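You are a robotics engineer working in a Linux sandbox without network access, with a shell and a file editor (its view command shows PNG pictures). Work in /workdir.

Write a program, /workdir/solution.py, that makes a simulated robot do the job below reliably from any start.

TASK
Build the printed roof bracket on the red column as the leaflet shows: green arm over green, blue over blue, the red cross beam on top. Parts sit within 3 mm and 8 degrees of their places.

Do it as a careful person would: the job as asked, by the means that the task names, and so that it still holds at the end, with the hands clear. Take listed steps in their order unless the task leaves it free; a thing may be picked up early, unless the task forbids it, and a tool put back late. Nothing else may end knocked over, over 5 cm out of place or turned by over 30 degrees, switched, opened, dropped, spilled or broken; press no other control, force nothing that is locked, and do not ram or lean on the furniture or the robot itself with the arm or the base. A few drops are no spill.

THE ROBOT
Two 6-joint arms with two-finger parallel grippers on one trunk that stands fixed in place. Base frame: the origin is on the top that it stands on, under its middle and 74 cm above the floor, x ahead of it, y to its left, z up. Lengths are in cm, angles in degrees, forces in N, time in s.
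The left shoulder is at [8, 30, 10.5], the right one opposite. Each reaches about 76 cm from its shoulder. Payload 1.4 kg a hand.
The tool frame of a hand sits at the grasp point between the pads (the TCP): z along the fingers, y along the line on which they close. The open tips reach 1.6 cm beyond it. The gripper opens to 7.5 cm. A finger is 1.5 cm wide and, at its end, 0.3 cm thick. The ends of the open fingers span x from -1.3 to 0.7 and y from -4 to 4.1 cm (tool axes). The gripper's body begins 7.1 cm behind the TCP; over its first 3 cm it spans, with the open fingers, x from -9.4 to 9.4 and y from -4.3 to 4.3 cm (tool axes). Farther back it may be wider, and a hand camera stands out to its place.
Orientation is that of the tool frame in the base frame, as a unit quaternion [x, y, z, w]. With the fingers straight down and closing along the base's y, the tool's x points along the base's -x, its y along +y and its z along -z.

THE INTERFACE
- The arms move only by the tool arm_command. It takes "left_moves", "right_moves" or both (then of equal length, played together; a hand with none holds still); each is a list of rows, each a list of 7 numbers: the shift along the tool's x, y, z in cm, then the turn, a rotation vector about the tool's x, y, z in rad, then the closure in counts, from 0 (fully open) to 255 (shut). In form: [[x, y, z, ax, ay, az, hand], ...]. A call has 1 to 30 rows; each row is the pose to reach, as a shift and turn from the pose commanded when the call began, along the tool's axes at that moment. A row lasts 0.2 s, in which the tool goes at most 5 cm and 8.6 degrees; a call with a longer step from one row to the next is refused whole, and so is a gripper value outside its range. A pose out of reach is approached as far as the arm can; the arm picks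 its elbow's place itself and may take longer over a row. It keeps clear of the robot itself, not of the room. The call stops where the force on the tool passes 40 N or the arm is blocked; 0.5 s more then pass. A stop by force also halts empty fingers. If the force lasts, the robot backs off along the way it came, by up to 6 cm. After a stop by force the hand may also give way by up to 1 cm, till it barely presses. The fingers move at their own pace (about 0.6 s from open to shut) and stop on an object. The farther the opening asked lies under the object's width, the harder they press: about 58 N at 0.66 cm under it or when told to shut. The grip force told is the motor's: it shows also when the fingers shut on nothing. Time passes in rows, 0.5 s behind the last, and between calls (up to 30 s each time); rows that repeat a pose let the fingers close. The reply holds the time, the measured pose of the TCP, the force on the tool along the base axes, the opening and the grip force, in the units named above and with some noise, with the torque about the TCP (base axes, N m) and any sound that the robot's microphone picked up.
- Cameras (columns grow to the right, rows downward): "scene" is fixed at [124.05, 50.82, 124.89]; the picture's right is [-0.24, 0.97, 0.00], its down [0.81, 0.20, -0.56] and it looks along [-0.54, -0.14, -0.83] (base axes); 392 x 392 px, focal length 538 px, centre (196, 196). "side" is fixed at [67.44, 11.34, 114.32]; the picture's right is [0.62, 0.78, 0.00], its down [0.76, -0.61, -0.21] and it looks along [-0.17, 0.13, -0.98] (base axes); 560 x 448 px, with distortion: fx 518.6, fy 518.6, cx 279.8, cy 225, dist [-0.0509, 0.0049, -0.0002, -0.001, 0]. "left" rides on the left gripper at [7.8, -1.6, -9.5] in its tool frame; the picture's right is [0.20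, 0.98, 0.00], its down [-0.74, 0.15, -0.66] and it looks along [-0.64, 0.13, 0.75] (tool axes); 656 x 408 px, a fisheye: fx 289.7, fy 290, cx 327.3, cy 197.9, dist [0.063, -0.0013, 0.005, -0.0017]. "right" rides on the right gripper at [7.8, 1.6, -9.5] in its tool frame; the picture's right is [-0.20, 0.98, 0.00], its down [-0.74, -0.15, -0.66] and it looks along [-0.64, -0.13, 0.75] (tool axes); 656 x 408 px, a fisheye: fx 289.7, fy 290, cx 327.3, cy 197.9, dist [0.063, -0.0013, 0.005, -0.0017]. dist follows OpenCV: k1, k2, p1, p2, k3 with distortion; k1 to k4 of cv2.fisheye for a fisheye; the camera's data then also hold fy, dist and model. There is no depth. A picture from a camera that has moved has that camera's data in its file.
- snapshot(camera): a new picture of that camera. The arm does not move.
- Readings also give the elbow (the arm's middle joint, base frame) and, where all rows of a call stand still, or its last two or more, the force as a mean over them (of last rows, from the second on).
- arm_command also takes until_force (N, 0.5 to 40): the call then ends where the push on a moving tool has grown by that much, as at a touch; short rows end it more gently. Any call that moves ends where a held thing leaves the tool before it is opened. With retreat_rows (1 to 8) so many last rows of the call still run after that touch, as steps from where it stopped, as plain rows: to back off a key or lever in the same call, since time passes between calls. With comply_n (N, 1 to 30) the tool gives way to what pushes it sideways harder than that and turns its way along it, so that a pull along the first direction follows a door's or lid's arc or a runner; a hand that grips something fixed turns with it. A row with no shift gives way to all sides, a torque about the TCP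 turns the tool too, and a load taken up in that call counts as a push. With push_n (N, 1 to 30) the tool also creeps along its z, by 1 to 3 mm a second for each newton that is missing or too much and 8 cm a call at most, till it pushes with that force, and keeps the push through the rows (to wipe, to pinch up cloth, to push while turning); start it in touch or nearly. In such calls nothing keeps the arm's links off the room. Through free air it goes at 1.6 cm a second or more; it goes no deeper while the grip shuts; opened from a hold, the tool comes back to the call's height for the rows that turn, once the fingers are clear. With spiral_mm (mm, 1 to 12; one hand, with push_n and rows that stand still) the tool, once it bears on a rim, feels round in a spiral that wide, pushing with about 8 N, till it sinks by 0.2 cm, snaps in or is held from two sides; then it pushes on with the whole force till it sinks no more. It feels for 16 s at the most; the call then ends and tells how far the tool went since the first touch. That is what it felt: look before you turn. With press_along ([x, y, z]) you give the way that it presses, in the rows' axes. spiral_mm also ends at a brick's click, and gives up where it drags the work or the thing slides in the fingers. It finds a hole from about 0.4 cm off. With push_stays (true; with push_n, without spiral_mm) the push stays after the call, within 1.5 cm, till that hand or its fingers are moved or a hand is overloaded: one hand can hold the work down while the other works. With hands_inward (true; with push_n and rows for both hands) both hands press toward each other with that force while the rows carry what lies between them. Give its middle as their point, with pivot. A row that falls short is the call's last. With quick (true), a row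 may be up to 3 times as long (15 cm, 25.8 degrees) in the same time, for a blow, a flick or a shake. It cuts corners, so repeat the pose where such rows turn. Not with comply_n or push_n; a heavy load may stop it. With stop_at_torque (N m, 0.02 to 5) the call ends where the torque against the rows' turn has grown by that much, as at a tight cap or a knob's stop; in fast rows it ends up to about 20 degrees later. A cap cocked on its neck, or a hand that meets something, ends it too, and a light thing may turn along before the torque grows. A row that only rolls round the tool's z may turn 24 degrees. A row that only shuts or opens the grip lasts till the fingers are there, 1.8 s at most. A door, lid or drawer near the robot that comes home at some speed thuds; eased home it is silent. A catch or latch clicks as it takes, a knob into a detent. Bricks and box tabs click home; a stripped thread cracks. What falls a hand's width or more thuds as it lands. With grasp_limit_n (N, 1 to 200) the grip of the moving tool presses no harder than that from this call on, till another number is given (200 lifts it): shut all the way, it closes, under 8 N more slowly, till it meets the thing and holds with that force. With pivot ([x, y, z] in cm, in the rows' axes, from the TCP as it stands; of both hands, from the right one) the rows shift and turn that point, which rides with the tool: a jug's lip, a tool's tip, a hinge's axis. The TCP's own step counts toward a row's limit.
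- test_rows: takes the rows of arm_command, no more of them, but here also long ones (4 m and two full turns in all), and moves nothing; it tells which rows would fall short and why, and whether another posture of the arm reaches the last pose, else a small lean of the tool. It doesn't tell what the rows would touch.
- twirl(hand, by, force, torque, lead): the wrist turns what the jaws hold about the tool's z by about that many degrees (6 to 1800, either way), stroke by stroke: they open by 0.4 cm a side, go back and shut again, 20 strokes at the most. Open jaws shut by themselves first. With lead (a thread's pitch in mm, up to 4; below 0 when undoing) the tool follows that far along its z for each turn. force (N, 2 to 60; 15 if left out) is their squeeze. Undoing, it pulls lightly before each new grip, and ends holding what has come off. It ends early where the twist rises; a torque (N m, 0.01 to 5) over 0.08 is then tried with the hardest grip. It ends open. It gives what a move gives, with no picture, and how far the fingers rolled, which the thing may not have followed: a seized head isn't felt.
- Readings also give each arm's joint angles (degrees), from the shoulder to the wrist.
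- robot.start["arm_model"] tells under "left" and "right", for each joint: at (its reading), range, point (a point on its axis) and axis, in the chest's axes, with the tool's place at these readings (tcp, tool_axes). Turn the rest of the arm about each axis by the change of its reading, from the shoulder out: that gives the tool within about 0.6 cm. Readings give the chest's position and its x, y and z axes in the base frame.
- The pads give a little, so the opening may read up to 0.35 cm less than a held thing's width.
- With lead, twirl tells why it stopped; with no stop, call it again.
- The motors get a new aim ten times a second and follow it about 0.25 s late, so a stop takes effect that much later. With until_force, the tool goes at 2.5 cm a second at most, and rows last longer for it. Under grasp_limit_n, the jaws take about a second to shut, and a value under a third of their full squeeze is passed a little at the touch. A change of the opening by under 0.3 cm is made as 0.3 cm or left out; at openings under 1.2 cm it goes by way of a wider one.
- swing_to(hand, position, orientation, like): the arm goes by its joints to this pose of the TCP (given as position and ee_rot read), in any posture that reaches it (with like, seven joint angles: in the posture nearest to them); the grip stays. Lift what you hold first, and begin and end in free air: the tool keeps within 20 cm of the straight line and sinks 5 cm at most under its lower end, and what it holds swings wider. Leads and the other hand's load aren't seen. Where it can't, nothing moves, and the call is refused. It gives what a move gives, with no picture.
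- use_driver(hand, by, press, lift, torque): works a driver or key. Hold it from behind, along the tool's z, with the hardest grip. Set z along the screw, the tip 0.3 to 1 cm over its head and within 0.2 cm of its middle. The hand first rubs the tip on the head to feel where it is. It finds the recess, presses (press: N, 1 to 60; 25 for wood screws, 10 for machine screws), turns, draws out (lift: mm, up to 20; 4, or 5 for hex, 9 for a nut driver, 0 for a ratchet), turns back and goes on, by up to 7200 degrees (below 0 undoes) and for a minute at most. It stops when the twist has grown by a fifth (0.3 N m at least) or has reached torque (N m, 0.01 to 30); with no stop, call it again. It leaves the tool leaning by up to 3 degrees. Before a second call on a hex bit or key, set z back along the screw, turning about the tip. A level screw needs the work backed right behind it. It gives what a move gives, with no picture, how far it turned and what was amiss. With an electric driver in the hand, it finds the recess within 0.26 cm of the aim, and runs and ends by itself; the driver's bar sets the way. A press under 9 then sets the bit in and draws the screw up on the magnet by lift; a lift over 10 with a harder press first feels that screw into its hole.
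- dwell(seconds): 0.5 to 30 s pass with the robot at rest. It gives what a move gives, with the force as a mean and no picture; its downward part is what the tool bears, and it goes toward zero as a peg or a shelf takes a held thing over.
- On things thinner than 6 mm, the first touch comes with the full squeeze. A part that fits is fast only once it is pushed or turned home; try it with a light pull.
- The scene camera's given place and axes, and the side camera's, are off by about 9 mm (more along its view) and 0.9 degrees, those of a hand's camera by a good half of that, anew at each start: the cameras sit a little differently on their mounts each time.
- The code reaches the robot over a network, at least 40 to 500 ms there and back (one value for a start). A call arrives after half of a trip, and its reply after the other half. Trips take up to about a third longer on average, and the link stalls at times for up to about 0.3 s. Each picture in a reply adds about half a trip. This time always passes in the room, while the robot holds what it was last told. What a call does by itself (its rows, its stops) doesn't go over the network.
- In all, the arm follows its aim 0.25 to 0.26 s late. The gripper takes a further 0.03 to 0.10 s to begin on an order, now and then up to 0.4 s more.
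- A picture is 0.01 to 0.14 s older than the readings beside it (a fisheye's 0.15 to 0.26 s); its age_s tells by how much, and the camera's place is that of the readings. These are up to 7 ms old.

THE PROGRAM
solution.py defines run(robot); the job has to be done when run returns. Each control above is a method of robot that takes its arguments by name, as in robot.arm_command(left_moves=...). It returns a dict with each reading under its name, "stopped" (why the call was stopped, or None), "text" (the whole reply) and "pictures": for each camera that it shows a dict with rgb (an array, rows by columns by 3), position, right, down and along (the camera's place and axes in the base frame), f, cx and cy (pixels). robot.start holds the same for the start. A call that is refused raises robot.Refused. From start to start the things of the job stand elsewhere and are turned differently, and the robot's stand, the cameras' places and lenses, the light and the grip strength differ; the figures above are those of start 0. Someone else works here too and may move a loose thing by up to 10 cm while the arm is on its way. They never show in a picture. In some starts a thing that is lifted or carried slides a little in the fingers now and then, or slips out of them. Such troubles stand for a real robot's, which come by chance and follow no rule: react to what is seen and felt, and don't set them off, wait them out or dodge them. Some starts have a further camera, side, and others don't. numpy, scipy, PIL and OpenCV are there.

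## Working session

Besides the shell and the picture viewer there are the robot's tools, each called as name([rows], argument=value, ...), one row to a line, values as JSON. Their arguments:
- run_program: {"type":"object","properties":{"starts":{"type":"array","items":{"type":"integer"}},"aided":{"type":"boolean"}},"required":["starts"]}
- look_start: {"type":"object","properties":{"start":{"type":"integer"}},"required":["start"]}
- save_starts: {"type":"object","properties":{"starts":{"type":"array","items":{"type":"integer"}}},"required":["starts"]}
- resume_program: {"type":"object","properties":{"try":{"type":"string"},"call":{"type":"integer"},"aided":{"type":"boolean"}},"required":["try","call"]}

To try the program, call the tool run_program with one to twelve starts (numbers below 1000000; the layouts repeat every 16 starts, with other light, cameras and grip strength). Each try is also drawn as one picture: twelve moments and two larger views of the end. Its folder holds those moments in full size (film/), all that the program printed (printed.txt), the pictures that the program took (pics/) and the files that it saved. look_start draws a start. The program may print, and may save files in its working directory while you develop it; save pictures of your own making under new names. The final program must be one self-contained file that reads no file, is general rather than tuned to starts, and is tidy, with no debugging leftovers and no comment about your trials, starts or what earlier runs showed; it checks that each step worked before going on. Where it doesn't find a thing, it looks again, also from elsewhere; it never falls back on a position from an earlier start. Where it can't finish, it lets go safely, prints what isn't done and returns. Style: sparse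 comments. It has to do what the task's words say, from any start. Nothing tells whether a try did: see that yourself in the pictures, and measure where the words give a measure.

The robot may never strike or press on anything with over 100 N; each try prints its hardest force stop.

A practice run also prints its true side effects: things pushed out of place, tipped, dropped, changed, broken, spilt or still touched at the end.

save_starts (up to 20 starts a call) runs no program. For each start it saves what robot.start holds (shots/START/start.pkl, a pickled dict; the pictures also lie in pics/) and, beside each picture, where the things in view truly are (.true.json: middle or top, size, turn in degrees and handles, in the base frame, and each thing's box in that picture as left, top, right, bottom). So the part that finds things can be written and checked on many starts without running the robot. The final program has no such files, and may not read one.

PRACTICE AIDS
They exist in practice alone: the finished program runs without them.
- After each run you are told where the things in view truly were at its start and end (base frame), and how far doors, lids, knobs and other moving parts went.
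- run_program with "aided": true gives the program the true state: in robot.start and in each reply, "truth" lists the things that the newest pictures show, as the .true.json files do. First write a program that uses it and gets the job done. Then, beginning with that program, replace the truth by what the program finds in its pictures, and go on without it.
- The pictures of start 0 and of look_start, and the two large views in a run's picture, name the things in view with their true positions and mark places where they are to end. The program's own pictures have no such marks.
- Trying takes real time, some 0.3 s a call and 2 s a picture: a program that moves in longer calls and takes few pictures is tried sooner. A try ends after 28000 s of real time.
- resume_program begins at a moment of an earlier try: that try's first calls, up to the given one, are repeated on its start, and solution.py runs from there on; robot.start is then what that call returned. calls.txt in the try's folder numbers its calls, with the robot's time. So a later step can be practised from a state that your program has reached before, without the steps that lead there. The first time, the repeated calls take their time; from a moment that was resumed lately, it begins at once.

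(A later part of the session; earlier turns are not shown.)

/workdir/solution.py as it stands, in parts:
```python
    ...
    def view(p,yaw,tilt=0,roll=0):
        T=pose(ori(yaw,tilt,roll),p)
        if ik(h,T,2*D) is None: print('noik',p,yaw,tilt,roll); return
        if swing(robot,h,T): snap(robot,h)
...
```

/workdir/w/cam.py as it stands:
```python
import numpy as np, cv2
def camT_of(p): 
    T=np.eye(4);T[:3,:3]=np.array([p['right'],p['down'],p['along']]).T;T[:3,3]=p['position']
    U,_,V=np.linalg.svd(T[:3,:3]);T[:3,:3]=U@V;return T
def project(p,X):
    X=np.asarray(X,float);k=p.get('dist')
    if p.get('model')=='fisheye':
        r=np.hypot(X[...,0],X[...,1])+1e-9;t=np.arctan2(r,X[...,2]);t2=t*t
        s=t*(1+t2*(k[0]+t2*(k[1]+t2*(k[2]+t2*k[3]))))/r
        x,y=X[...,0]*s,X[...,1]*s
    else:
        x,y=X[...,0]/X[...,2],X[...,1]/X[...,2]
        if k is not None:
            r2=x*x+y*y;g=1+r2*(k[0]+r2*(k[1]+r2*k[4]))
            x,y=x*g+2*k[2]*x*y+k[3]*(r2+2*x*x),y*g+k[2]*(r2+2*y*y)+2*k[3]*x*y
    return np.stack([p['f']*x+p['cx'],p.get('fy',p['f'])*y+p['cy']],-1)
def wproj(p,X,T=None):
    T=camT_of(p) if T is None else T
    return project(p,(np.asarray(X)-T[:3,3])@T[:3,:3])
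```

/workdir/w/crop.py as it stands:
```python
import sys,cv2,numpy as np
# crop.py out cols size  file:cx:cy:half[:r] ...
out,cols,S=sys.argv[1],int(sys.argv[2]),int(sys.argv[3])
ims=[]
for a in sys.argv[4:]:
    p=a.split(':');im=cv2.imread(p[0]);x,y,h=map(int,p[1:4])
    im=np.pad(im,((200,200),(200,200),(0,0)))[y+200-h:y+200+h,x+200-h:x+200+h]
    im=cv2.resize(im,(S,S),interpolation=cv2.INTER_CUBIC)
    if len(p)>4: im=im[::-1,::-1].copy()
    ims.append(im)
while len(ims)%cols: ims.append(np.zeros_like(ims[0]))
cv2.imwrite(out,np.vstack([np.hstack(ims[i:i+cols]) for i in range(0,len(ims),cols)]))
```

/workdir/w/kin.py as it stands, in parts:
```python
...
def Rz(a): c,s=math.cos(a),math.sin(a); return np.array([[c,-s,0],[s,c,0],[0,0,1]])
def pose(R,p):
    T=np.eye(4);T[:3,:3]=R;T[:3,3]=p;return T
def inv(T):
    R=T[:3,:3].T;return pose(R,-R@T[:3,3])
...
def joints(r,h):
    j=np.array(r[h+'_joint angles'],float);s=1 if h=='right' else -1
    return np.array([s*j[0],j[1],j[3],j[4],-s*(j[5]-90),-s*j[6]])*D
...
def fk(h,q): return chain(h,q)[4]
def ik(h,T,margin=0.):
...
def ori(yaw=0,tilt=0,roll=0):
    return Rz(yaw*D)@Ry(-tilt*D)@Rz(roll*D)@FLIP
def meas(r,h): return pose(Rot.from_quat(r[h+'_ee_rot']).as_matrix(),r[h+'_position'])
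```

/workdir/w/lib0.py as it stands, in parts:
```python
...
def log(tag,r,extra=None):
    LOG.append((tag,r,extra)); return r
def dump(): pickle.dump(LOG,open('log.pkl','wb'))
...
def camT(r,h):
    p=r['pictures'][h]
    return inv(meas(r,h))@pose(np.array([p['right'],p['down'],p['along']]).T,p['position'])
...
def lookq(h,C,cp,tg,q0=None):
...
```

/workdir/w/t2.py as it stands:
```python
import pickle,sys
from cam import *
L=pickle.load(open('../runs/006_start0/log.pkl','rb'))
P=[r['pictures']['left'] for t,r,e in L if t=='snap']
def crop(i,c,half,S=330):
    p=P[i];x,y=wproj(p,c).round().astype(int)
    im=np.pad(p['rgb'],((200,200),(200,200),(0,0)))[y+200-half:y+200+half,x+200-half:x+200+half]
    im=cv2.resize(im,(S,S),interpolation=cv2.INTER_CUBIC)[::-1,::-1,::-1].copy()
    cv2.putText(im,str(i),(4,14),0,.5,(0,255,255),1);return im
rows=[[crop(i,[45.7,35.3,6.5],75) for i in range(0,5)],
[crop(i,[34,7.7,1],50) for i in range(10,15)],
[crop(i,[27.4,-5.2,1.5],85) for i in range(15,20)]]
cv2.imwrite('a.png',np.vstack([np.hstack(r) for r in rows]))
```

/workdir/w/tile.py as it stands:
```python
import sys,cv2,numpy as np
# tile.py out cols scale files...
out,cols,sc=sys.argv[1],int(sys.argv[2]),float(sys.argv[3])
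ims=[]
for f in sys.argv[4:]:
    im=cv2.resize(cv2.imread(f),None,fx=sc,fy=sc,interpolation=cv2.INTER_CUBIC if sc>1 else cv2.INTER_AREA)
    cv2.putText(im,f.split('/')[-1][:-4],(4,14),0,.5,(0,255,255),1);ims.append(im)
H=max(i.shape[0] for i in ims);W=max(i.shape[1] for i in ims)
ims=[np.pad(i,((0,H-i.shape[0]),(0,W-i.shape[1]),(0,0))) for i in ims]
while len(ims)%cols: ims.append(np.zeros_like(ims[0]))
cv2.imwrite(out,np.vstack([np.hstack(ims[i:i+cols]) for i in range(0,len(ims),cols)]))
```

View /workdir/w/a.png

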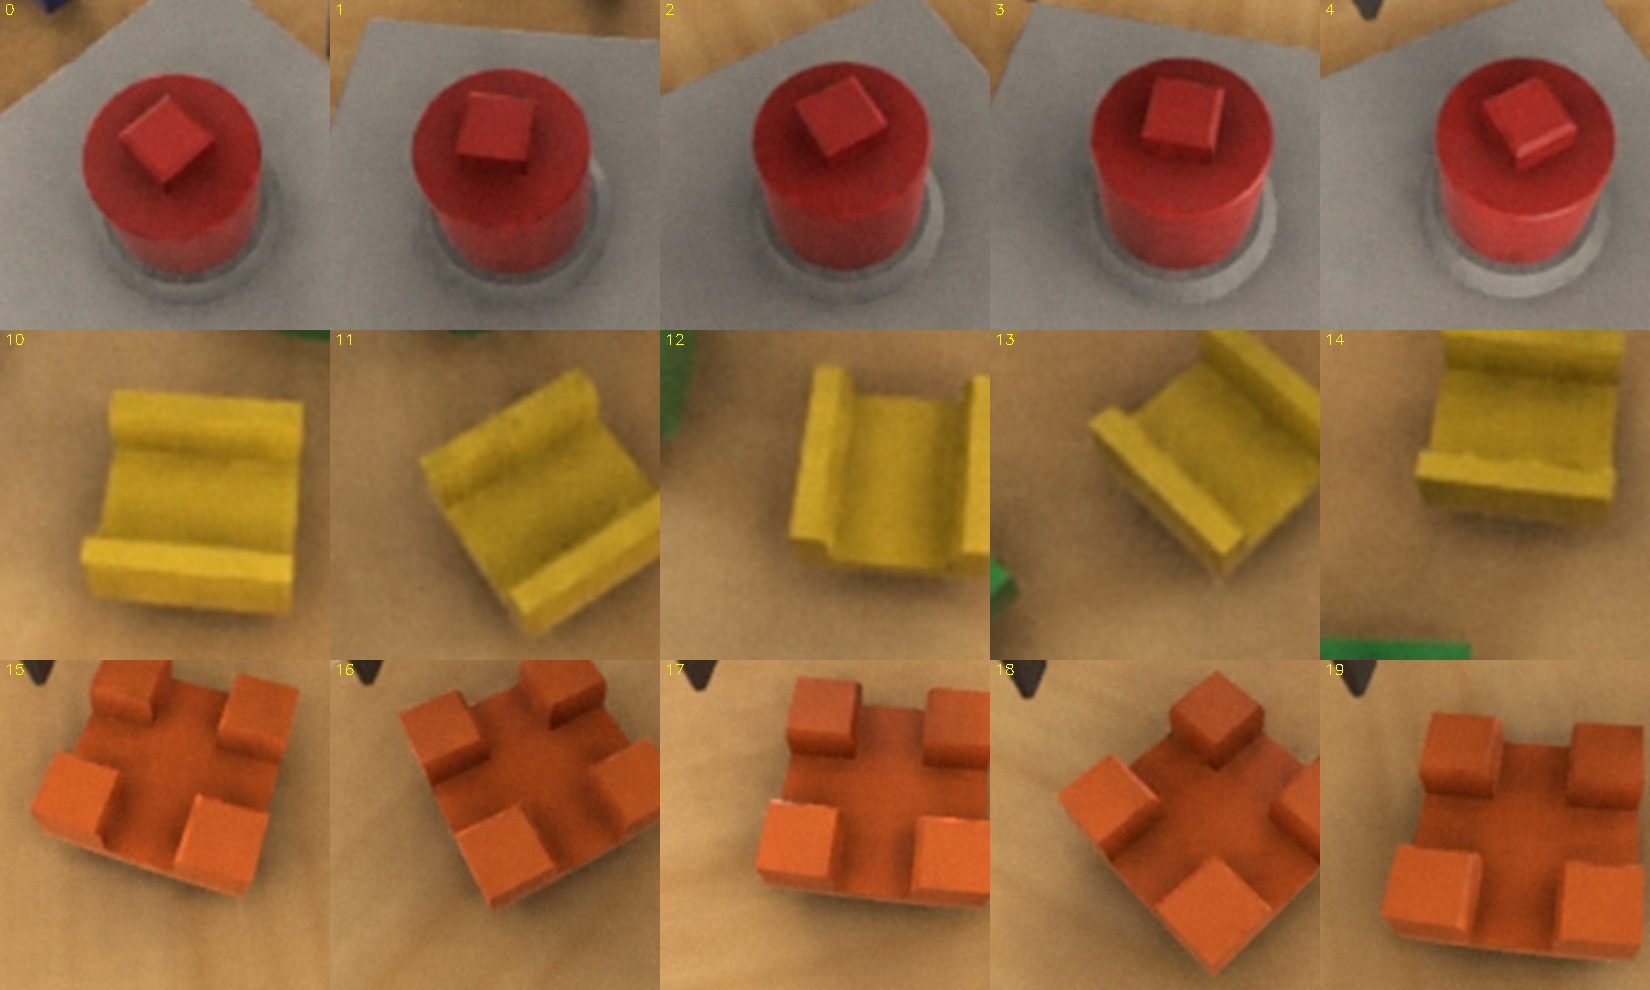

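```bash
cd /workdir/w; cat >> t2.py <<'E'
rows=[[crop(i,[42.2,10,1.5],160,520) for i in (5,7,8)],
[crop(i,[55.7,22.5,1.5],150,520) for i in (31,33,35)],
[crop(20,[32.1,19,1.5],200,520),crop(23,[32.1,19,1.5],200,520),crop(37,[61,51,1],200,520)]]
cv2.imwrite('a.png',np.vstack([np.hstack(r) for r in rows]))
E
python3 t2.py
```

```text
(no output)
```

View /workdir/w/a.png

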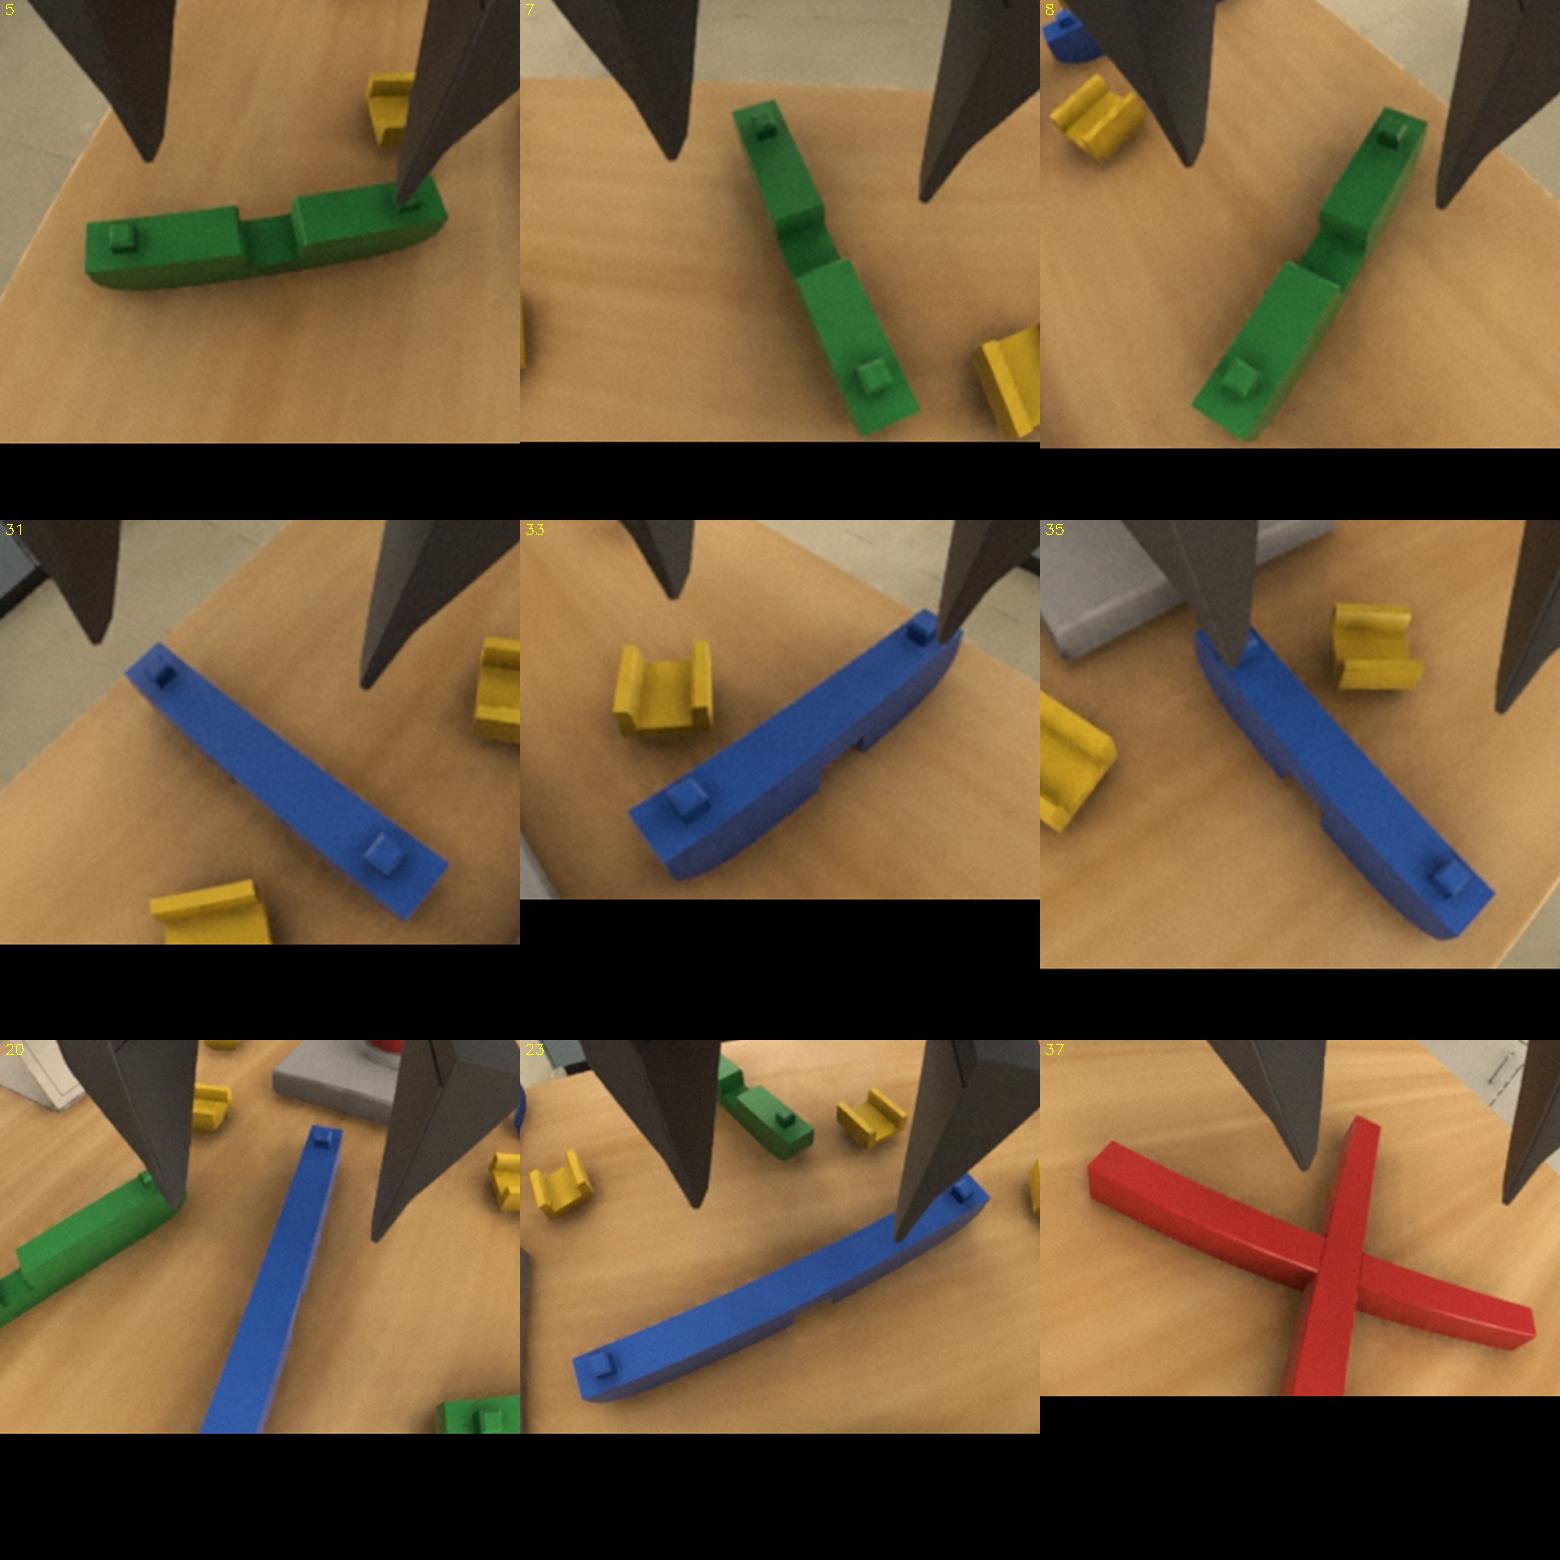

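```bash
cd /workdir
cat > w/geo.py <<'E'
import numpy as np, cv2, math
from scipy.spatial import ConvexHull
from kin import *
from cam import camT_of, project
def box(x0,x1,y0,y1,z0,z1): return np.array([[x,y,z] for x in(x0,x1) for y in(y0,y1) for z in(z0,z1)],float)
def tiers(*t,at=(0,0)): return np.array([[at[0]+i*a,at[1]+j*b,z] for a,b,z in t for i in(-1,1) for j in(-1,1)],float)
def disc(*t,n=32): return np.array([[r*math.cos(a),r*math.sin(a),z] for r,z in t for a in np.arange(n)*2*np.pi/n])
def prism(xz,w): return np.array([[x,y,z] for x,z in xz for y in(-w,w)],float)
def turned(v,k): return v@Rz(k*np.pi/2).T
class Shape:
    def __init__(s,pieces,step=.12):
        s.pieces=pieces;planes=[];ed=[];off=0
        for v in pieces:
            h=ConvexHull(v);eq=h.equations
            planes.append(eq[np.unique(eq.round(4)+0.,axis=0,return_index=True)[1]])
            for f,nb in enumerate(h.neighbors):
                for k,g in enumerate(nb):
                    if g>f and eq[f,:3]@eq[g,:3]<.9999:
                        a,b=np.delete(h.simplices[f],k);n=max(1,int(np.linalg.norm(v[a]-v[b])/step))
                        ed+=[np.r_[a+off,b+off,(i+.5)/n,eq[f,:3],eq[g,:3]] for i in range(n)]
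            off+=len(v)
        s.planes=planes;s.eq=np.vstack(planes);s.first=np.cumsum([0]+[len(p) for p in planes])[:-1]
        ed=np.array(ed);s.V=np.vstack(pieces)
        s.a,s.b,s.t,s.n1,s.n2=ed[:,0].astype(int),ed[:,1].astype(int),ed[:,2:3],ed[:,3:6],ed[:,6:9]
        P=s.V[s.a]*(1-s.t)+s.V[s.b]*s.t
        m=s.n1+s.n2;m/=np.linalg.norm(m,axis=1)[:,None]
        d=s.n1-s.n2;d/=np.linalg.norm(d,axis=1)[:,None]
        ok=(s.dist(P+.02*d)>1e-4)&(s.dist(P-.02*d)>1e-4)
        s.a,s.b,s.t,s.n1,s.n2,s.P=s.a[ok],s.b[ok],s.t[ok],s.n1[ok],s.n2[ok],P[ok]
        s.tan=s.V[s.b]-s.V[s.a];s.tan/=np.linalg.norm(s.tan,axis=1)[:,None]
        s.c=(s.V.min(0)+s.V.max(0))/2;s.rad=np.linalg.norm(s.V-s.c,axis=1).max();s.step=step
    def dist(s,P):
        return np.maximum.reduceat(P@s.eq[:,:3].T+s.eq[:,3],s.first,axis=1).min(1)
    def cast(s,o,U):
        t=np.full(len(U),np.inf);w=s.c-o;al=U@w
        near=np.flatnonzero(w@w-al*al<s.rad**2)
        if len(near):
            den=U[near]@s.eq[:,:3].T;den[np.abs(den)<1e-9]=1e-9
            q=-(s.eq[:,:3]@o+s.eq[:,3])/den
            t0=np.maximum.reduceat(np.where(den<0,q,-np.inf),s.first,axis=1)
            t1=np.minimum.reduceat(np.where(den>0,q,np.inf),s.first,axis=1)
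            t[near]=np.where((t0<t1)&(t0>0),t0,np.inf).min(1)
        return t
PAR=dict(pl_h=1.6,pl_b=.1,col_r=2.1,col_h=7.5,ten=.7,ten_top=8.25,
 cap_w=2.8,cap_b=2.0,cap_z1=1.1,cap_z2=1.8,cap_h=3.0,cap_s=.98,cap_c=.12,
 b_w=1.5,b_l=1.5,b_b=1.05,b_z1=.8,b_z2=1.3,b_h=2.1,b_s=.98,b_c=.12,
 a_w=.9,a_h=2.4,a_e=1.3,a_m=.45,a_mx=.8,a_cx=2.5,a_ls=6.2,a_ll=10.2,a_n=.98,a_nz=1.2,peg=.35,peg_x=1.2,peg_h=3.1,
 x_l=10.8,x_w=.9,x_h=2.0)
def pieces(kind,p):
    g=type('P',(),p)
    if kind=='plate': return [tiers((7,7,0),(7,7,g.pl_h-g.pl_b),(7-g.pl_b,7-g.pl_b,g.pl_h)),disc((2.9,g.pl_h),(2.4,g.pl_h+.5),n=16)]
    if kind=='column': return [disc((g.col_r,g.pl_h+.5),(g.col_r,g.col_h)),tiers((g.ten,g.ten,g.col_h),(g.ten,g.ten,g.ten_top-.12),(g.ten-.12,g.ten-.12,g.ten_top))]
    if kind=='cap':
        ear=np.vstack([box(g.cap_s,g.cap_w,g.cap_s,g.cap_w,g.cap_z2,g.cap_h-g.cap_c)[[0,2,4,6,1,3,5]],box(g.cap_s+g.cap_c,g.cap_w,g.cap_s+g.cap_c,g.cap_w,0,g.cap_h)[1::2]])
        return [tiers((g.cap_b,g.cap_b,0),(g.cap_w,g.cap_w,g.cap_z1),(g.cap_w,g.cap_w,g.cap_z2))]+[turned(ear,k) for k in range(4)]
    if kind=='block':
        w=turned(prism([(g.b_s,g.b_z2),(g.b_w,g.b_z2),(g.b_w,g.b_h),(g.b_s+g.b_c,g.b_h),(g.b_s,g.b_h-g.b_c)],g.b_l),1)
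        return [tiers((g.b_b,g.b_b,0),(g.b_l,g.b_w,g.b_z1),(g.b_l,g.b_w,g.b_z2)),w,turned(w,2)]
    if kind=='cross':
        v=box(-g.x_l,g.x_l,-g.x_w,g.x_w,0,g.x_h);return [v,turned(v,1)]
    L=g.a_ls if 'short' in kind else g.a_ll
    half=prism([(g.a_n,0),(L-g.a_cx,0),(L-g.a_mx,g.a_m),(L,g.a_e),(L,g.a_h),(g.a_n,g.a_h)],g.a_w)
    peg=tiers((g.peg,g.peg,g.a_h),(g.peg,g.peg,g.peg_h-.1),(g.peg-.1,g.peg-.1,g.peg_h),at=(L-g.peg_x,0))
    mid=box(-g.a_n,g.a_n,-g.a_w,g.a_w,*((0,g.a_nz) if 'green' in kind else (g.a_h-g.a_nz,g.a_h)))
    return [half,turned(half,2),peg,turned(peg,2),mid]
KINDS={'plate':'grey','column':'red','cap':'orange','block':'yellow','cross':'red','short green':'green','long green':'green','short blue':'blue','long blue':'blue'}
NAME={'cap block':['cap'],'bearing block':['block'],'cross beam':['cross'],'column base':['plate','column'],'short green arm':['short green'],'long green arm':['long green'],'short blue arm':['short blue'],'long blue arm':['long blue']}
def truth_objs(truth):
    out=[]
    for t in truth:
        for k in NAME.get(t['name'],[]): out.append((k,pose(Rz(t['yaw']*D),[t['centre'][0],t['centre'][1],0])))
    return out
E
cat > w/t3.py <<'E'
import pickle,sys
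from geo import *
L=pickle.load(open('../runs/006_start0/log.pkl','rb'))
P=[r['pictures']['left'] for t,r,e in L if t=='snap']
# profiles across an edge, to see blur and chroma handling
im=P[10]['rgb']
from cam import wproj
x,y=wproj(P[10],[34,7.7,1]).round().astype(int)
for r in (y-10,): 
    print(im[r-2:r+3,x-48:x-30].mean(0).round().T.astype(int)); print(im[r-2:r+3,x+10:x+30].mean(0).round().T.astype(int))
print(im[:20,300:320].reshape(-1,3).std(0))
im=P[7]['rgb']; print(im[195:200,235:260].mean(0).round().T.astype(int))
E
cd w; python3 t3.py; which gcc g++
```

```text
[[134 131 129 126 122 121 119 131 159 177 185 187 183 178 177 176 175 175]
 [ 96  94  93  90  88  87  85  95 121 137 145 145 142 137 137 135 134 134]
 [ 54  53  53  52  50  47  42  39  44  43  39  36  33  30  30  30  28  28]]
[[161 163 162 165 167 168 171 170 164 155 146 140 138 139 139 142 145 149
  150 151]
 [122 124 124 126 127 129 131 129 126 120 110 103 104 103 104 106 108 112
  113 113]
 [ 25  26  25  26  25  26  30  32  38  45  50  53  56  59  60  64  67  70
   69  69]]
[2.80264942 2.82063379 2.17733208]
[[ 64  64  64  65  67  66  68  68  67  68  87 128 155 164 166 165 166 167
  167 167 168 171 169 168 169]
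 [ 56  56  56  56  58  58  59  59  55  54  67 101 120 126 127 126 128 128
  128 128 129 132 130 129 130]
 [ 44  43  44  45  45  44  45  45  42  37  43  68  80  81  81  79  79  79
   80  81  81  84  83  82  82]]which: no gcc in (/usr/local/sbin:/usr/local/bin:/usr/sbin:/usr/bin:/sbin:/bin)
which: no g++ in (/usr/local/sbin:/usr/local/bin:/usr/sbin:/usr/bin:/sbin:/bin)
```

```bash
cd /workdir/w; cat > edge.py <<'E'
from geo import *
COL=['other','red','orange','yellow','green','blue','grey','dark']
def classify(rgb):
    im=cv2.GaussianBlur(rgb.astype(np.float32)/255,(0,0),.7)
    h,s,v=cv2.split(cv2.cvtColor(im,cv2.COLOR_RGB2HSV))
    lab=np.zeros(h.shape,np.uint8)
    lab[(s<.27)&(v>.2)]=6
    lab[(v<.36)&(s<.45)]=7
    ok=v>.12
    lab[ok&(s>.55)&((h<8)|(h>345))]=1
    lab[ok&(s>.66)&(h>=8)&(h<26)]=2
    lab[ok&(s>.66)&(h>=39)&(h<62)]=3
    lab[ok&(s>.4)&(h>85)&(h<160)]=4
    lab[ok&(s>.35)&(h>200)&(h<245)]=5
    return lab
class View:
    def __init__(s,p):
        s.p=p;s.img=p['rgb'].astype(np.float32);s.lab=classify(p['rgb']);s.f=p['f'];s.H,s.W=s.lab.shape
        s.valid=cv2.erode((cv2.blur(p['rgb'].max(2),(3,3))>14).astype(np.uint8),np.ones((5,5)),borderValue=0)
    def at(s,im,uv,mode):
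        uv=uv.astype(np.float32);return cv2.remap(im,uv[...,0],uv[...,1],mode)
def unit(v): return v/np.linalg.norm(v,axis=-1,keepdims=True)
def contour(view,sh,T,spacing):
    o=inv(T)[:3,3];v=sh.P-o
    idx=np.flatnonzero((v*sh.n1).sum(1)*(v*sh.n2).sum(1)<0)
    P=sh.P[idx]@T[:3,:3].T+T[:3,3];d=np.linalg.norm(P,axis=1);u=P/d[:,None]
    n=np.cross(sh.tan[idx]@T[:3,:3].T,u);ln=np.linalg.norm(n,axis=1);n/=ln[:,None]+1e-9
    n*=np.sign((n*((sh.n1[idx]+sh.n2[idx])@T[:3,:3].T)).sum(1))[:,None]
    c=np.floor(np.cumsum(np.minimum(1,ln*sh.step*view.f/d/spacing)))
    k=(np.diff(c,prepend=0)>0)&(u[:,2]>.15)
    uv=project(view.p,P);k&=(uv[:,0]>3)&(uv[:,0]<view.W-4)&(uv[:,1]>3)&(uv[:,1]<view.H-4)
    return idx[k],u[k],n[k],d[k]
def trace(objs,U):
    best=np.full(len(U),np.inf);who=np.full(len(U),-1)
    for i,(sh,col,T) in enumerate(objs):
        Ti=inv(T);t=sh.cast(Ti[:3,3],U@T[:3,:3]);m=t<best;best[m]=t[m];who[m]=i
    return best,who
def outline(view,objs,which,spacing=3,gap=3.):
    parts=[(np.full(len(c[0]),i),)+c for i in which for c in [contour(view,objs[i][0],objs[i][2],spacing)]]
    own,idx,u,n,d=[np.concatenate(x) for x in zip(*parts)]
    if not len(own): return own,idx,u,n,d,own
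    offs=np.array([-gap,-.5,.5,gap])/view.f
    t,who=trace(objs,unit(u[:,None]+offs[:,None]*n[:,None]).reshape(-1,3));t=t.reshape(-1,4);who=who.reshape(-1,4)
    cols=np.array([o[1] for o in objs]+[0]);cw=cols[who];me=cols[own]
    k=(who[:,1]==own)&(cw[:,0]==me)&(cw[:,2]!=me)&(cw[:,3]==cw[:,2])&(t[:,2]>d-.05)&(t[:,3]>d-.3)
    return own[k],idx[k],u[k],n[k],d[k],me[k]
def search(view,u,n,me,reach,mode=0):
    s=np.arange(-reach-4,reach+4.01,.5);N=len(u);ar=np.arange(N)
    uv=project(view.p,u[:,None]+(s/view.f)[:,None]*n[:,None])
    ins=(view.at(view.lab,uv,cv2.INTER_NEAREST)==me[:,None]).astype(np.float32)
    val=view.at(view.valid,uv,cv2.INTER_NEAREST)
    cs=np.cumsum(np.c_[np.zeros(N),ins],1);c=np.arange(8,len(s)-8)
    sc=(cs[:,c-1]-cs[:,c-6])/5-(cs[:,c+7]-cs[:,c+2])/5+.3*((cs[:,c]-cs[:,c-2])-(cs[:,c+3]-cs[:,c+1]))/2
    j=(np.minimum(sc,1.3)-.25*np.abs(s[c])/max(reach,1)).argmax(1);ok=sc[ar,j]>.75;j=c[j]
    ok&=(val[ar,j-8]>0)&(val[ar,j+8]>0)
    pos=s[j];w=np.arange(-3,3.01,.5)
    for it in range(2):
        pr=view.at(view.img,project(view.p,u[:,None]+((pos[:,None]+w)/view.f)[...,None]*n[:,None]),cv2.INTER_LINEAR)
        if mode==2: pr=255*(pr/255)**2.2
        a=pr[:,:2].mean(1);b=pr[:,-2:].mean(1);dv=b-a
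        if mode==1:
            ua=unit(a+1e-3);dv=dv-.8*ua*(dv*ua).sum(1)[:,None]
        con=((b-a)*dv).sum(1)+1e-6
        be=((pr-a[:,None])*dv[:,None]).sum(2)/con[:,None]
        pos=pos+np.clip((.5-be[:,2:-2]).sum(1)*.5,-1.5,1.5)
    con=con/(np.linalg.norm(dv,axis=1)+1e-6)
    ok&=con>(8 if mode==2 else 14)
    return pos,ok,con
def skew_rows(P,m): return np.c_[m,np.cross(P,m)]
def expT(x): return pose(Rot.from_rotvec(x[3:]).as_matrix(),x[:3])
def logT(T): return np.r_[T[:3,3],Rot.from_matrix(T[:3,:3]).as_rotvec()]
def draw(view,u,n,pos=None,ok=None,sc=2,im=None):
    if im is None: im=cv2.resize(view.p['rgb'][:,:,::-1],None,fx=sc,fy=sc,interpolation=cv2.INTER_CUBIC)
    uv=project(view.p,u)
    for i,(x,y) in enumerate(uv):
        cv2.circle(im,(int((x+.5)*sc*16-8),int((y+.5)*sc*16-8)),14,(255,255,255) if ok is None or ok[i] else (255,0,255),-1,cv2.LINE_AA,4)
    return im
E
cat > t4.py <<'E'
import pickle,sys,time
from edge import *
np.set_printoptions(precision=2,suppress=True,linewidth=170)
L=pickle.load(open('../runs/006_start0/log.pkl','rb'))
data=[];last=None
for t,r,e in L:
    if t=='swing': prev=last;last=r;cmd=e
    if t=='snap': data.append((r['pictures']['left'],last,cmd,prev))
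O=truth_objs(L[0][1]['truth']);print(len(O))
SH={k:Shape(pieces(k,PAR)) for k in KINDS}
def objs(Tc): Ti=inv(Tc);return [(SH[k],COL.index(KINDS[k]),Ti@T) for k,T in O]
def fit(view,Tc,Tt):
    T0=Tc
    for reach in (30,20,10,5,3,2):
        own,idx,u,n,d,me=outline(view,objs(Tc),[i for i in range(len(O)) if O[i][0]!='plate' or reach<10])
        pos,ok,con=search(view,u,n,me,reach)
        P=(u*d[:,None])[ok];m=(n-u*(pos/view.f)[:,None])[ok];x=np.zeros(6)
        J=-skew_rows(P,m)*(view.f/d[ok])[:,None];r0=-pos[ok]
        W=np.diag([1/.5]*3+[1/.1]*3)**2*reach**2
        for it in range(8):
            r=r0+J@x;w=1/(1+(r/(.3*reach))**2)
            x=-np.linalg.solve(J.T@(J*w[:,None])+W*.1,J.T@(w*r0))
        Tc=Tc@expT(x)
    return Tc,ok.mean(),np.median(np.abs(r)),(u,n,pos,ok)
out=[];ims=[]
E0=np.eye(4)
for i,(p,r,cmd,prev) in enumerate(data):
    v=View(p);t=time.time();Tg=camT_of(p);Tt=meas(r,'left')
    Tc,fr,res,dr=fit(v,Tg@E0,Tt)
    e=logT(inv(Tg)@Tc)
    if fr>.6: E0=inv(Tg)@Tc
    Et=logT(inv(Tt)@Tc@inv(Tg)@Tt)
    print(i,(joints(r,'left')/D).round(0),'tool err',Et[:3],Et[3:]/D,round(fr,2),round(res,2),len(dr[0]))
    out.append(Tc);ims.append(draw(v,*dr,sc=2))
pickle.dump((data,out),open('cal0.pkl','wb'))
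cv2.imwrite('a.png',np.vstack([ims[3][:560],ims[23][:560]]))
E
time python3 t4.py
```

```text
16
0 [ -2.  20.  84.  68.   1. -91.] tool err [ 0.11  0.27 -0.56] [1.91 1.24 2.93] 0.66 0.73 894
1 [  1.  32.  65.  75.   1. -43.] tool err [ 0.26  0.08 -0.63] [0.4  2.27 2.94] 0.79 0.67 863
2 [ 8. 38. 55. 79.  0. -0.] tool err [ 0.95  0.06 -0.24] [-1.37  0.65  2.59] 0.71 0.83 677
3 [13. 35. 61. 77. -1. 35.] tool err [ 0.82  0.26 -0.15] [-2.14  0.44  2.72] 0.77 0.86 681
4 [17. 23. 80. 69. -1. 80.] tool err [ 0.86  0.65 -0.28] [-1.99 -0.05  2.86] 0.78 0.71 679
5 [-37.  31.  79.  69.  -0. -92.] tool err [ 0.94  0.26 -0.44] [2.29 2.01 2.66] 0.72 0.18 586
6 [-36.  38.  68.  73.   0. -63.] tool err [ 0.76  0.59 -0.55] [0.59 2.7  3.21] 0.66 0.23 449
7 [-32.  48.  50.  81.   0. -18.] tool err [ 0.5   0.72 -0.48] [-1.45  2.63  2.77] 0.92 0.38 537
8 [-25.  48.  53.  80.   0.  26.] tool err [ 0.35  0.66 -0.48] [-2.77  1.14  2.97] 0.63 0.39 710
9 [-21.  32.  79.  70.   0.  92.] tool err [ 0.19  0.34 -0.31] [-2.53 -1.67  2.77] 0.62 0.32 1080
10 [-29.  20.  98.  63.  -0.  91.] tool err [-0.05  0.37 -0.23] [-2.53 -2.    2.68] 0.57 0.25 1013
11 [-31.  27.  86.  66.   0.  53.] tool err [-0.01  0.66 -0.37] [-3.28 -0.25  2.55] 0.65 0.32 883
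12 [-37.  33.  77.  69.  -0.   9.] tool err [ 0.36  0.9  -0.41] [-2.74  2.29  2.46] 0.77 0.29 710
13 [-44.  31.  81.  68.  -0. -35.] tool err [ 0.93  0.85 -0.49] [-0.59  2.92  2.84] 0.74 0.41 483
14 [-48.  24.  92.  64.  -0. -71.] tool err [ 1.27  0.46 -0.4 ] [1.54 2.97 2.53] 0.95 0.3 516
15 [-68.  33.  76.  71.  -0. -81.] tool err [ 1.44  0.06 -0.  ] [2.3  2.6  2.51] 0.98 0.17 209
16 [-65.  45.  56.  78.  -0. -40.] tool err [ 1.37  0.73 -0.09] [-0.72  3.76  2.29] 1.0 0.2 146
17 [-60.  50.  47.  83.  -0.  -9.] tool err [ 0.83  1.22 -0.05] [-2.06  3.29  2.88] 0.92 0.29 254
18 [-55.  49.  50.  81.  -0.  26.] tool err [ 0.21  1.26 -0.06] [-3.52  1.31  2.74] 0.9 0.32 509
19 [-50.  37.  71.  73.  -0.  71.] tool err [-0.28  0.77  0.04] [-3.77 -1.28  2.77] 0.6 0.27 784
20 [-10.   6. 112.  62.   0.  77.] tool err [ 0.33  0.35 -0.42] [-2.51 -0.95  2.82] 0.69 0.34 970
21 [-15.  14. 102.  63.  -0.  37.] tool err [ 0.2   0.52 -0.53] [-2.5   0.58  2.57] 0.63 0.32 932
22 [-23.  18.  98.  64.   0.   0.] tool err [ 0.38  0.67 -0.6 ] [-1.97  1.74  2.59] 0.54 0.31 1013
23 [-31.  15. 102.  64.   0. -37.] tool err [ 0.72  0.76 -0.57] [-0.38  2.45  2.72] 0.53 0.26 763
24 [-35.   6. 113.  62.   0. -77.] tool err [ 0.95  0.41 -0.54] [1.33 2.58 2.22] 0.73 0.44 672
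25 [-41. -19. 131.  69.   0. -70.] tool err [ 1.    0.47 -0.53] [1.23 2.78 2.47] 0.53 0.22 653
26 [-33. -10. 124.  66.   0. -33.] tool err [ 0.65  0.7  -0.58] [-0.84  2.69  2.76] 0.56 0.31 936
27 [-21.  -7. 122.  66.   0.  -0.] tool err [ 0.36  0.59 -0.58] [-2.    1.82  2.71] 0.5 0.3 983
28 [ -0. -19. 130.  68.   0.  69.] tool err [ 0.51  0.34 -0.4 ] [-2.28 -0.67  2.8 ] 0.66 0.27 746
29 [-10.  23.  83.  64.  -1.  81.] tool err [ 0.25  0.42 -0.27] [-2.78 -1.11  2.56] 0.7 0.27 880
30 [-20.  39.  56.  75.   0.   0.] tool err [ 0.56  0.53 -0.5 ] [-1.83  2.14  2.86] 0.76 0.32 570
31 [-17.  38.  70.  55.   2. -82.] tool err [ 0.42  0.1  -0.32] [1.27 0.95 2.77] 0.81 0.49 558
32 [-14.  51.  44.  68.   2. -40.] tool err [ 0.58  0.13 -0.46] [-0.06  2.03  2.82] 0.83 0.39 389
33 [-8. 62. 21. 79.  0. -0.] tool err [ 1.58  0.79 -0.04] [-1.43  2.38  2.56] 0.63 0.34 513
34 [-3. 51. 43. 68. -2. 40.] tool err [ 0.69  0.43 -0.33] [-2.49  0.6   2.92] 0.64 0.4 687
35 [-0. 38. 70. 55. -2. 82.] tool err [ 0.65  0.45 -0.16] [-2.75 -0.83  2.77] 0.64 0.39 868
36 [ 15.  53.  43.  49.   3. -55.] tool err [ 0.3  -0.42 -0.4 ] [0.99 1.24 2.52] 0.5 0.21 436
37 [27. 54. 43. 49. -4. 55.] tool err [ 1.26  0.45 -0.25] [-2.51  1.58  2.18] 0.72 0.23 330
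real	0m3.474s
user	0m3.201s
sys	0m0.428s
```

View /workdir/w/a.png

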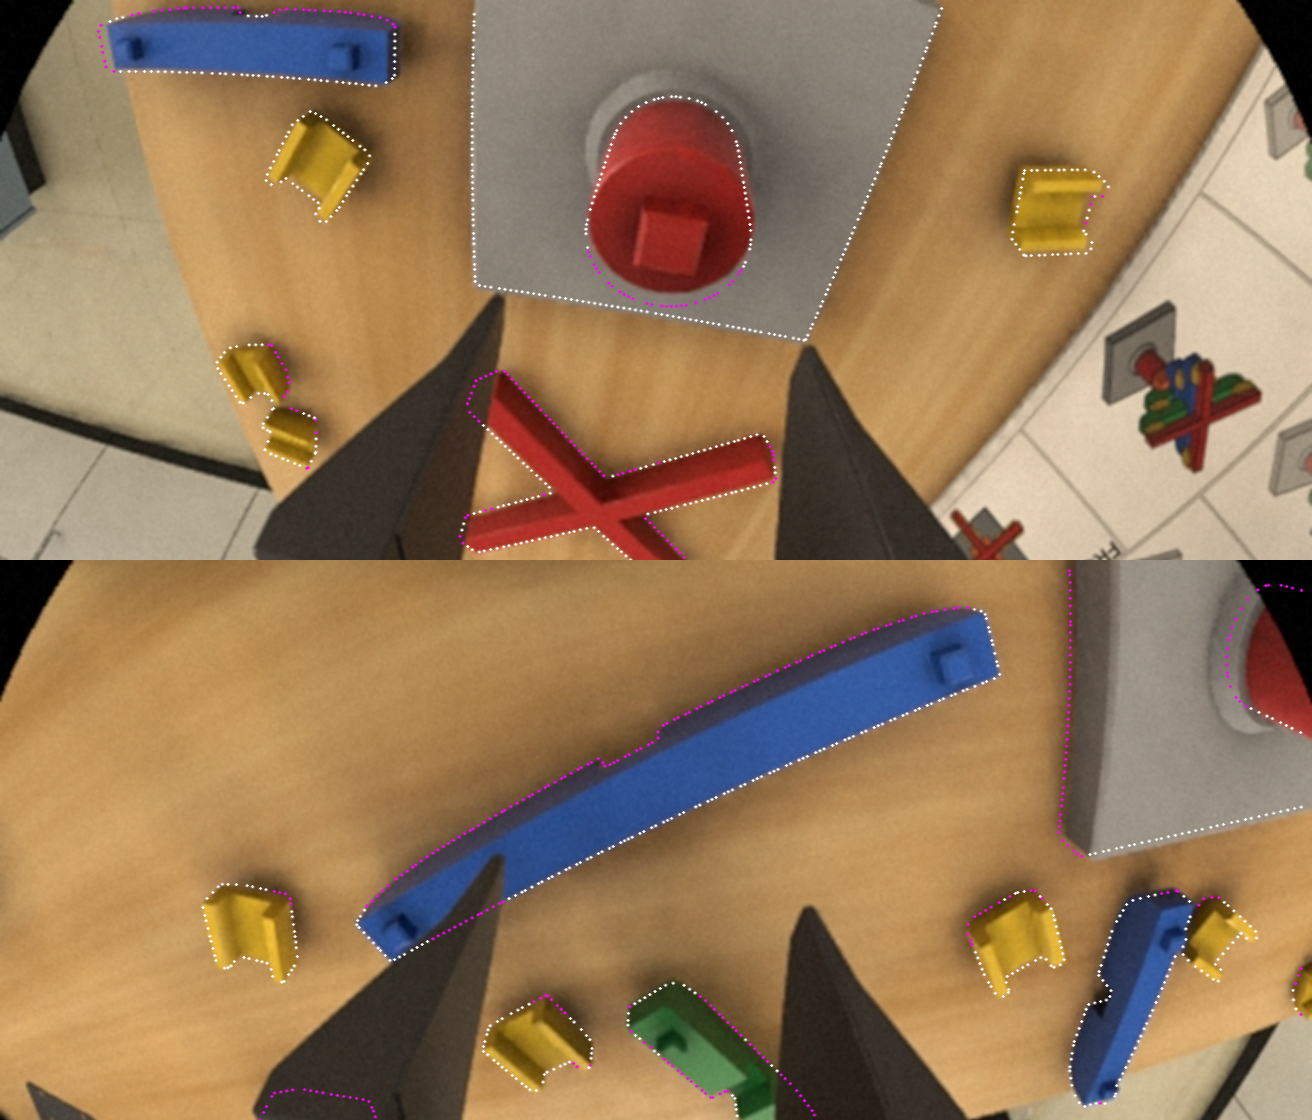

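```bash
cd /workdir/w; cat > t5.py <<'E'
import pickle
from edge import *
from scipy.optimize import least_squares
np.set_printoptions(precision=2,suppress=True,linewidth=170)
data,out=pickle.load(open('cal0.pkl','rb'))
h='left'
C0=np.mean([logT(inv(fk(h,joints(r,h)))@camT_of(p)) for p,r,c,pv in data],0);print(C0,np.std([logT(inv(fk(h,joints(r,h)))@camT_of(p)) for p,r,c,pv in data],0))
print(np.std([logT(inv(meas(r,h))@camT_of(p)) for p,r,c,pv in data],0))
C0=expT(C0)
def res(x):
    R=[]
    for (p,r,c,pv),Tc in zip(data,out):
        q=joints(r,h);T=fk(h,q+x[:6]*D)@C0@expT(np.r_[x[6:9],x[9:12]*D]);e=logT(inv(T)@Tc);R.append(np.r_[e[:3],e[3:]/D])
    return np.array(R)
s=least_squares(lambda x:np.r_[(res(x)/[.1,.1,.1,.3,.3,.3]).ravel(),x/np.r_[[3]*6,[.5]*6]],np.zeros(12),loss='soft_l1')
print(s.x);R=res(s.x);print(np.median(np.abs(R),0)*1.48);print(R[5:25])
pickle.dump((s.x,C0),open('k0.pkl','wb'))
E
python3 t5.py
```

```text
[ 7.74 -1.8  -9.57 -0.6  -0.49  1.3 ] [0.04 0.04 0.04 0.   0.   0.  ]
[0.04 0.04 0.04 0.   0.   0.  ]
[-0.32  1.58 -2.87  3.23  1.65 -2.33  0.16 -0.27 -0.34  0.08  0.19  0.2 ]
[0.18 0.37 0.18 0.57 0.38 0.25]
[[ 0.16 -0.11 -0.18  0.4  -0.25 -0.38]
 [ 0.33  0.28 -0.13  0.49 -0.26  0.2 ]
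 [ 0.21  0.48  0.12 -0.08  0.12  0.18]
 [-0.08  0.58  0.01 -0.34  0.05 -0.13]
 [-0.16  0.07 -0.12 -0.14  0.21  0.36]
 [-0.06  0.04  0.17 -0.45  0.13  0.15]
 [-0.06  0.27  0.16 -0.34  0.38 -0.  ]
 [ 0.05  0.24  0.16  0.24  0.58  0.48]
 [ 0.37 -0.1  -0.12  0.29  0.09  0.24]
 [ 0.15 -0.34 -0.23  0.75 -0.08 -0.38]
 [ 0.09 -0.64 -0.1   0.79 -0.44 -0.6 ]
 [ 0.44 -0.3  -0.1   0.53  1.15 -0.07]
 [ 0.72  0.19  0.32  0.83  0.47  0.52]
 [ 0.33  0.31  0.54 -0.02  0.67  0.66]
 [-0.05  0.12  0.6  -0.78  0.56  0.56]
 [ 0.05 -0.17 -0.09  0.12 -0.08  0.14]
 [-0.05 -0.01  0.   -0.06 -0.17 -0.08]
 [-0.   -0.    0.05 -0.4   0.09 -0.16]
 [ 0.17 -0.16  0.07 -0.33 -0.02 -0.02]
 [-0.1  -0.09  0.09  0.55 -0.02 -0.17]]
```

```bash
cd /workdir; cat >> w/lib0.py <<'E'
CMD={};GRIP={'left':0,'right':0}
def sw(robot,h,T,wait=True):
    if T is None or ik(h,T,1*D) is None: print('noik',None if T is None else T[:3,3]); return None
    try: r=robot.swing_to(hand=h,position=[float(v) for v in T[:3,3]],orientation=[float(v) for v in Rot.from_matrix(T[:3,:3]).as_quat()])
    except robot.Refused as e: print('refused',T[:3,3],e); return None
    CMD[h]=T;log('swing',r,(h,T))
    if r['stopped']: print('STOP',r['stopped'])
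    return log('move',robot.dwell(seconds=.5),(h,T)) if wait else r
def go(robot,h,T,grip=None,v=2.,hold=1,**kw):
    E=inv(CMD[h])@T;x=np.r_[E[:3,3],Rot.from_matrix(E[:3,:3]).as_rotvec()]
    if grip is not None: GRIP[h]=grip
    n=max(1,math.ceil(max(np.linalg.norm(x[:3])/v,np.linalg.norm(x[3:])/(v*2*D))))
    rows=[[float(a) for a in x*min(1,(i+1)/n)]+[GRIP[h]] for i in range(n+hold)]
    r=robot.arm_command(**{h+'_moves':rows},**kw);CMD[h]=T
    if r['stopped']: print('STOP',r['stopped'])
    return log('move',r,(h,T))
def sn(robot,c): return log('snap',robot.snapshot(camera=c),c)
E
cat w/kin.py w/lib0.py > solution.py; cat >> solution.py <<'E'
def run(robot):
    h='left';C=camT(robot.start,h);CR=camT(robot.start,'right')
    off=np.array([-0.32,1.58,-2.87,3.23,1.65,-2.33])*D
    def tr(T):
        q=ik(h,T);return None if q is None else fk(h,q-off)
    def view(p,yaw,tilt):
        if sw(robot,h,tr(pose(ori(yaw,tilt),p))): sn(robot,h)
    sw(robot,h,pose(ori(0,10),[36,26,15]))
    for y in (0,-35): view([38,33+(2 if y else 0),11.5],y,42)
    view([36,28,14],0,40)
    view([36,28,7],20,40)
    view([40,20,6.5],20,40)
    view([48,22,6.5],10,42)
    view([51,22,6.5],-10,42)
    view([44,15,7],-70,40)
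    view([40,13,6.5],-100,35)
    view([36,11,6],-30,42)
    view([32,11,6],-70,42)
    view([29,1,6],-67,42)
    view([25,0,6.5],-40,40)
    view([27,13,7],-60,40)
    view([28,22,7],-31,40)
    view([27,30,7],30,40)
    view([33,32,12],0,20)
    view([55,38,12],35,40)
    view([58,44,7],35,42)
    view([62,34,7],10,45)
    sw(robot,h,pose(ori(0,30),[52,24,16]))
    q,c=lookq('right',CR,[32,-24,20],[32,4,17]);print(c,q/D,fk('right',q)[:3,3])
    sw(robot,'right',fk('right',q))
    for roll in (-100,-55,-10,35,80,112):
        R=ori(-40,0,roll);sw(robot,h,pose(R,np.array([32,8,13])+R[:,0]*4.4));sn(robot,'right')
    sw(robot,h,tr(pose(ori(-26),[34,7.7,7])));sn(robot,h)
    go(robot,h,tr(pose(ori(-26),[34,7.7,4.5])),grip=80);sn(robot,h)
    go(robot,h,tr(pose(ori(-26),[34,7.7,2.6])),v=1);sn(robot,h)
    r=go(robot,h,CMD[h],grip=255,hold=5,grasp_limit_n=15);sn(robot,h);print(r['text'])
    r=go(robot,h,tr(pose(ori(-26),[34,7.7,10])));sn(robot,h);print(r['left_finger_gap'],r['left_grasp_force'])
    for p,y,t in [([32,-4,22],-80,90),([32,-8,17],-80,90),([35,-9,16],-110,85),([30,-9,15],-60,80)]:
        if sw(robot,h,pose(ori(y,t),p)): sn(robot,'right');sn(robot,h)
    sw(robot,h,tr(pose(ori(-26),[34,7.7,8])))
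    go(robot,h,tr(pose(ori(-26),[34,7.7,2.7])),v=1);go(robot,h,CMD[h],grip=60,hold=4);go(robot,h,tr(pose(ori(-26),[34,7.7,8])),grip=0)
    sw(robot,h,tr(pose(ori(-67),[27.4,-5.2,8])));sn(robot,h)
    go(robot,h,tr(pose(ori(-67),[27.4,-5.2,2.8])),v=1);sn(robot,h)
    r=go(robot,h,CMD[h],grip=255,hold=5);sn(robot,h);print(r['left_finger_gap'],r['left_grasp_force'])
    r=go(robot,h,tr(pose(ori(-67),[27.4,-5.2,9])));sn(robot,h)
    for p,y,t in [([32,-4,22],-80,90),([32,-7,17],-80,90),([35,-8,16],-110,85)]:
        if sw(robot,h,pose(ori(y,t),p)): sn(robot,'right');sn(robot,h)
    dump()
E
cat > w/dry.py <<'E'
import pickle,sys
sys.path.insert(0,'/workdir')
from solution import *
d=pickle.load(open('/workdir/shots/%s/start.pkl'%(sys.argv[1] if len(sys.argv)>1 else 0),'rb'))
d['text']=''
class R:
    start=d
    class Refused(Exception): pass
    def __getattr__(s,k): return lambda **k:d
import solution; solution.dump=lambda:0
run(R())
E
python3 w/dry.py
```

```text
0.005600879270995872 [ 36.36034767 -44.95794371 157.41519544  -5.58897982  12.37099158
  95.59932963] [ 32.13363825 -11.64777029  18.65009713]

7.51 0.1
7.51 0.1
```

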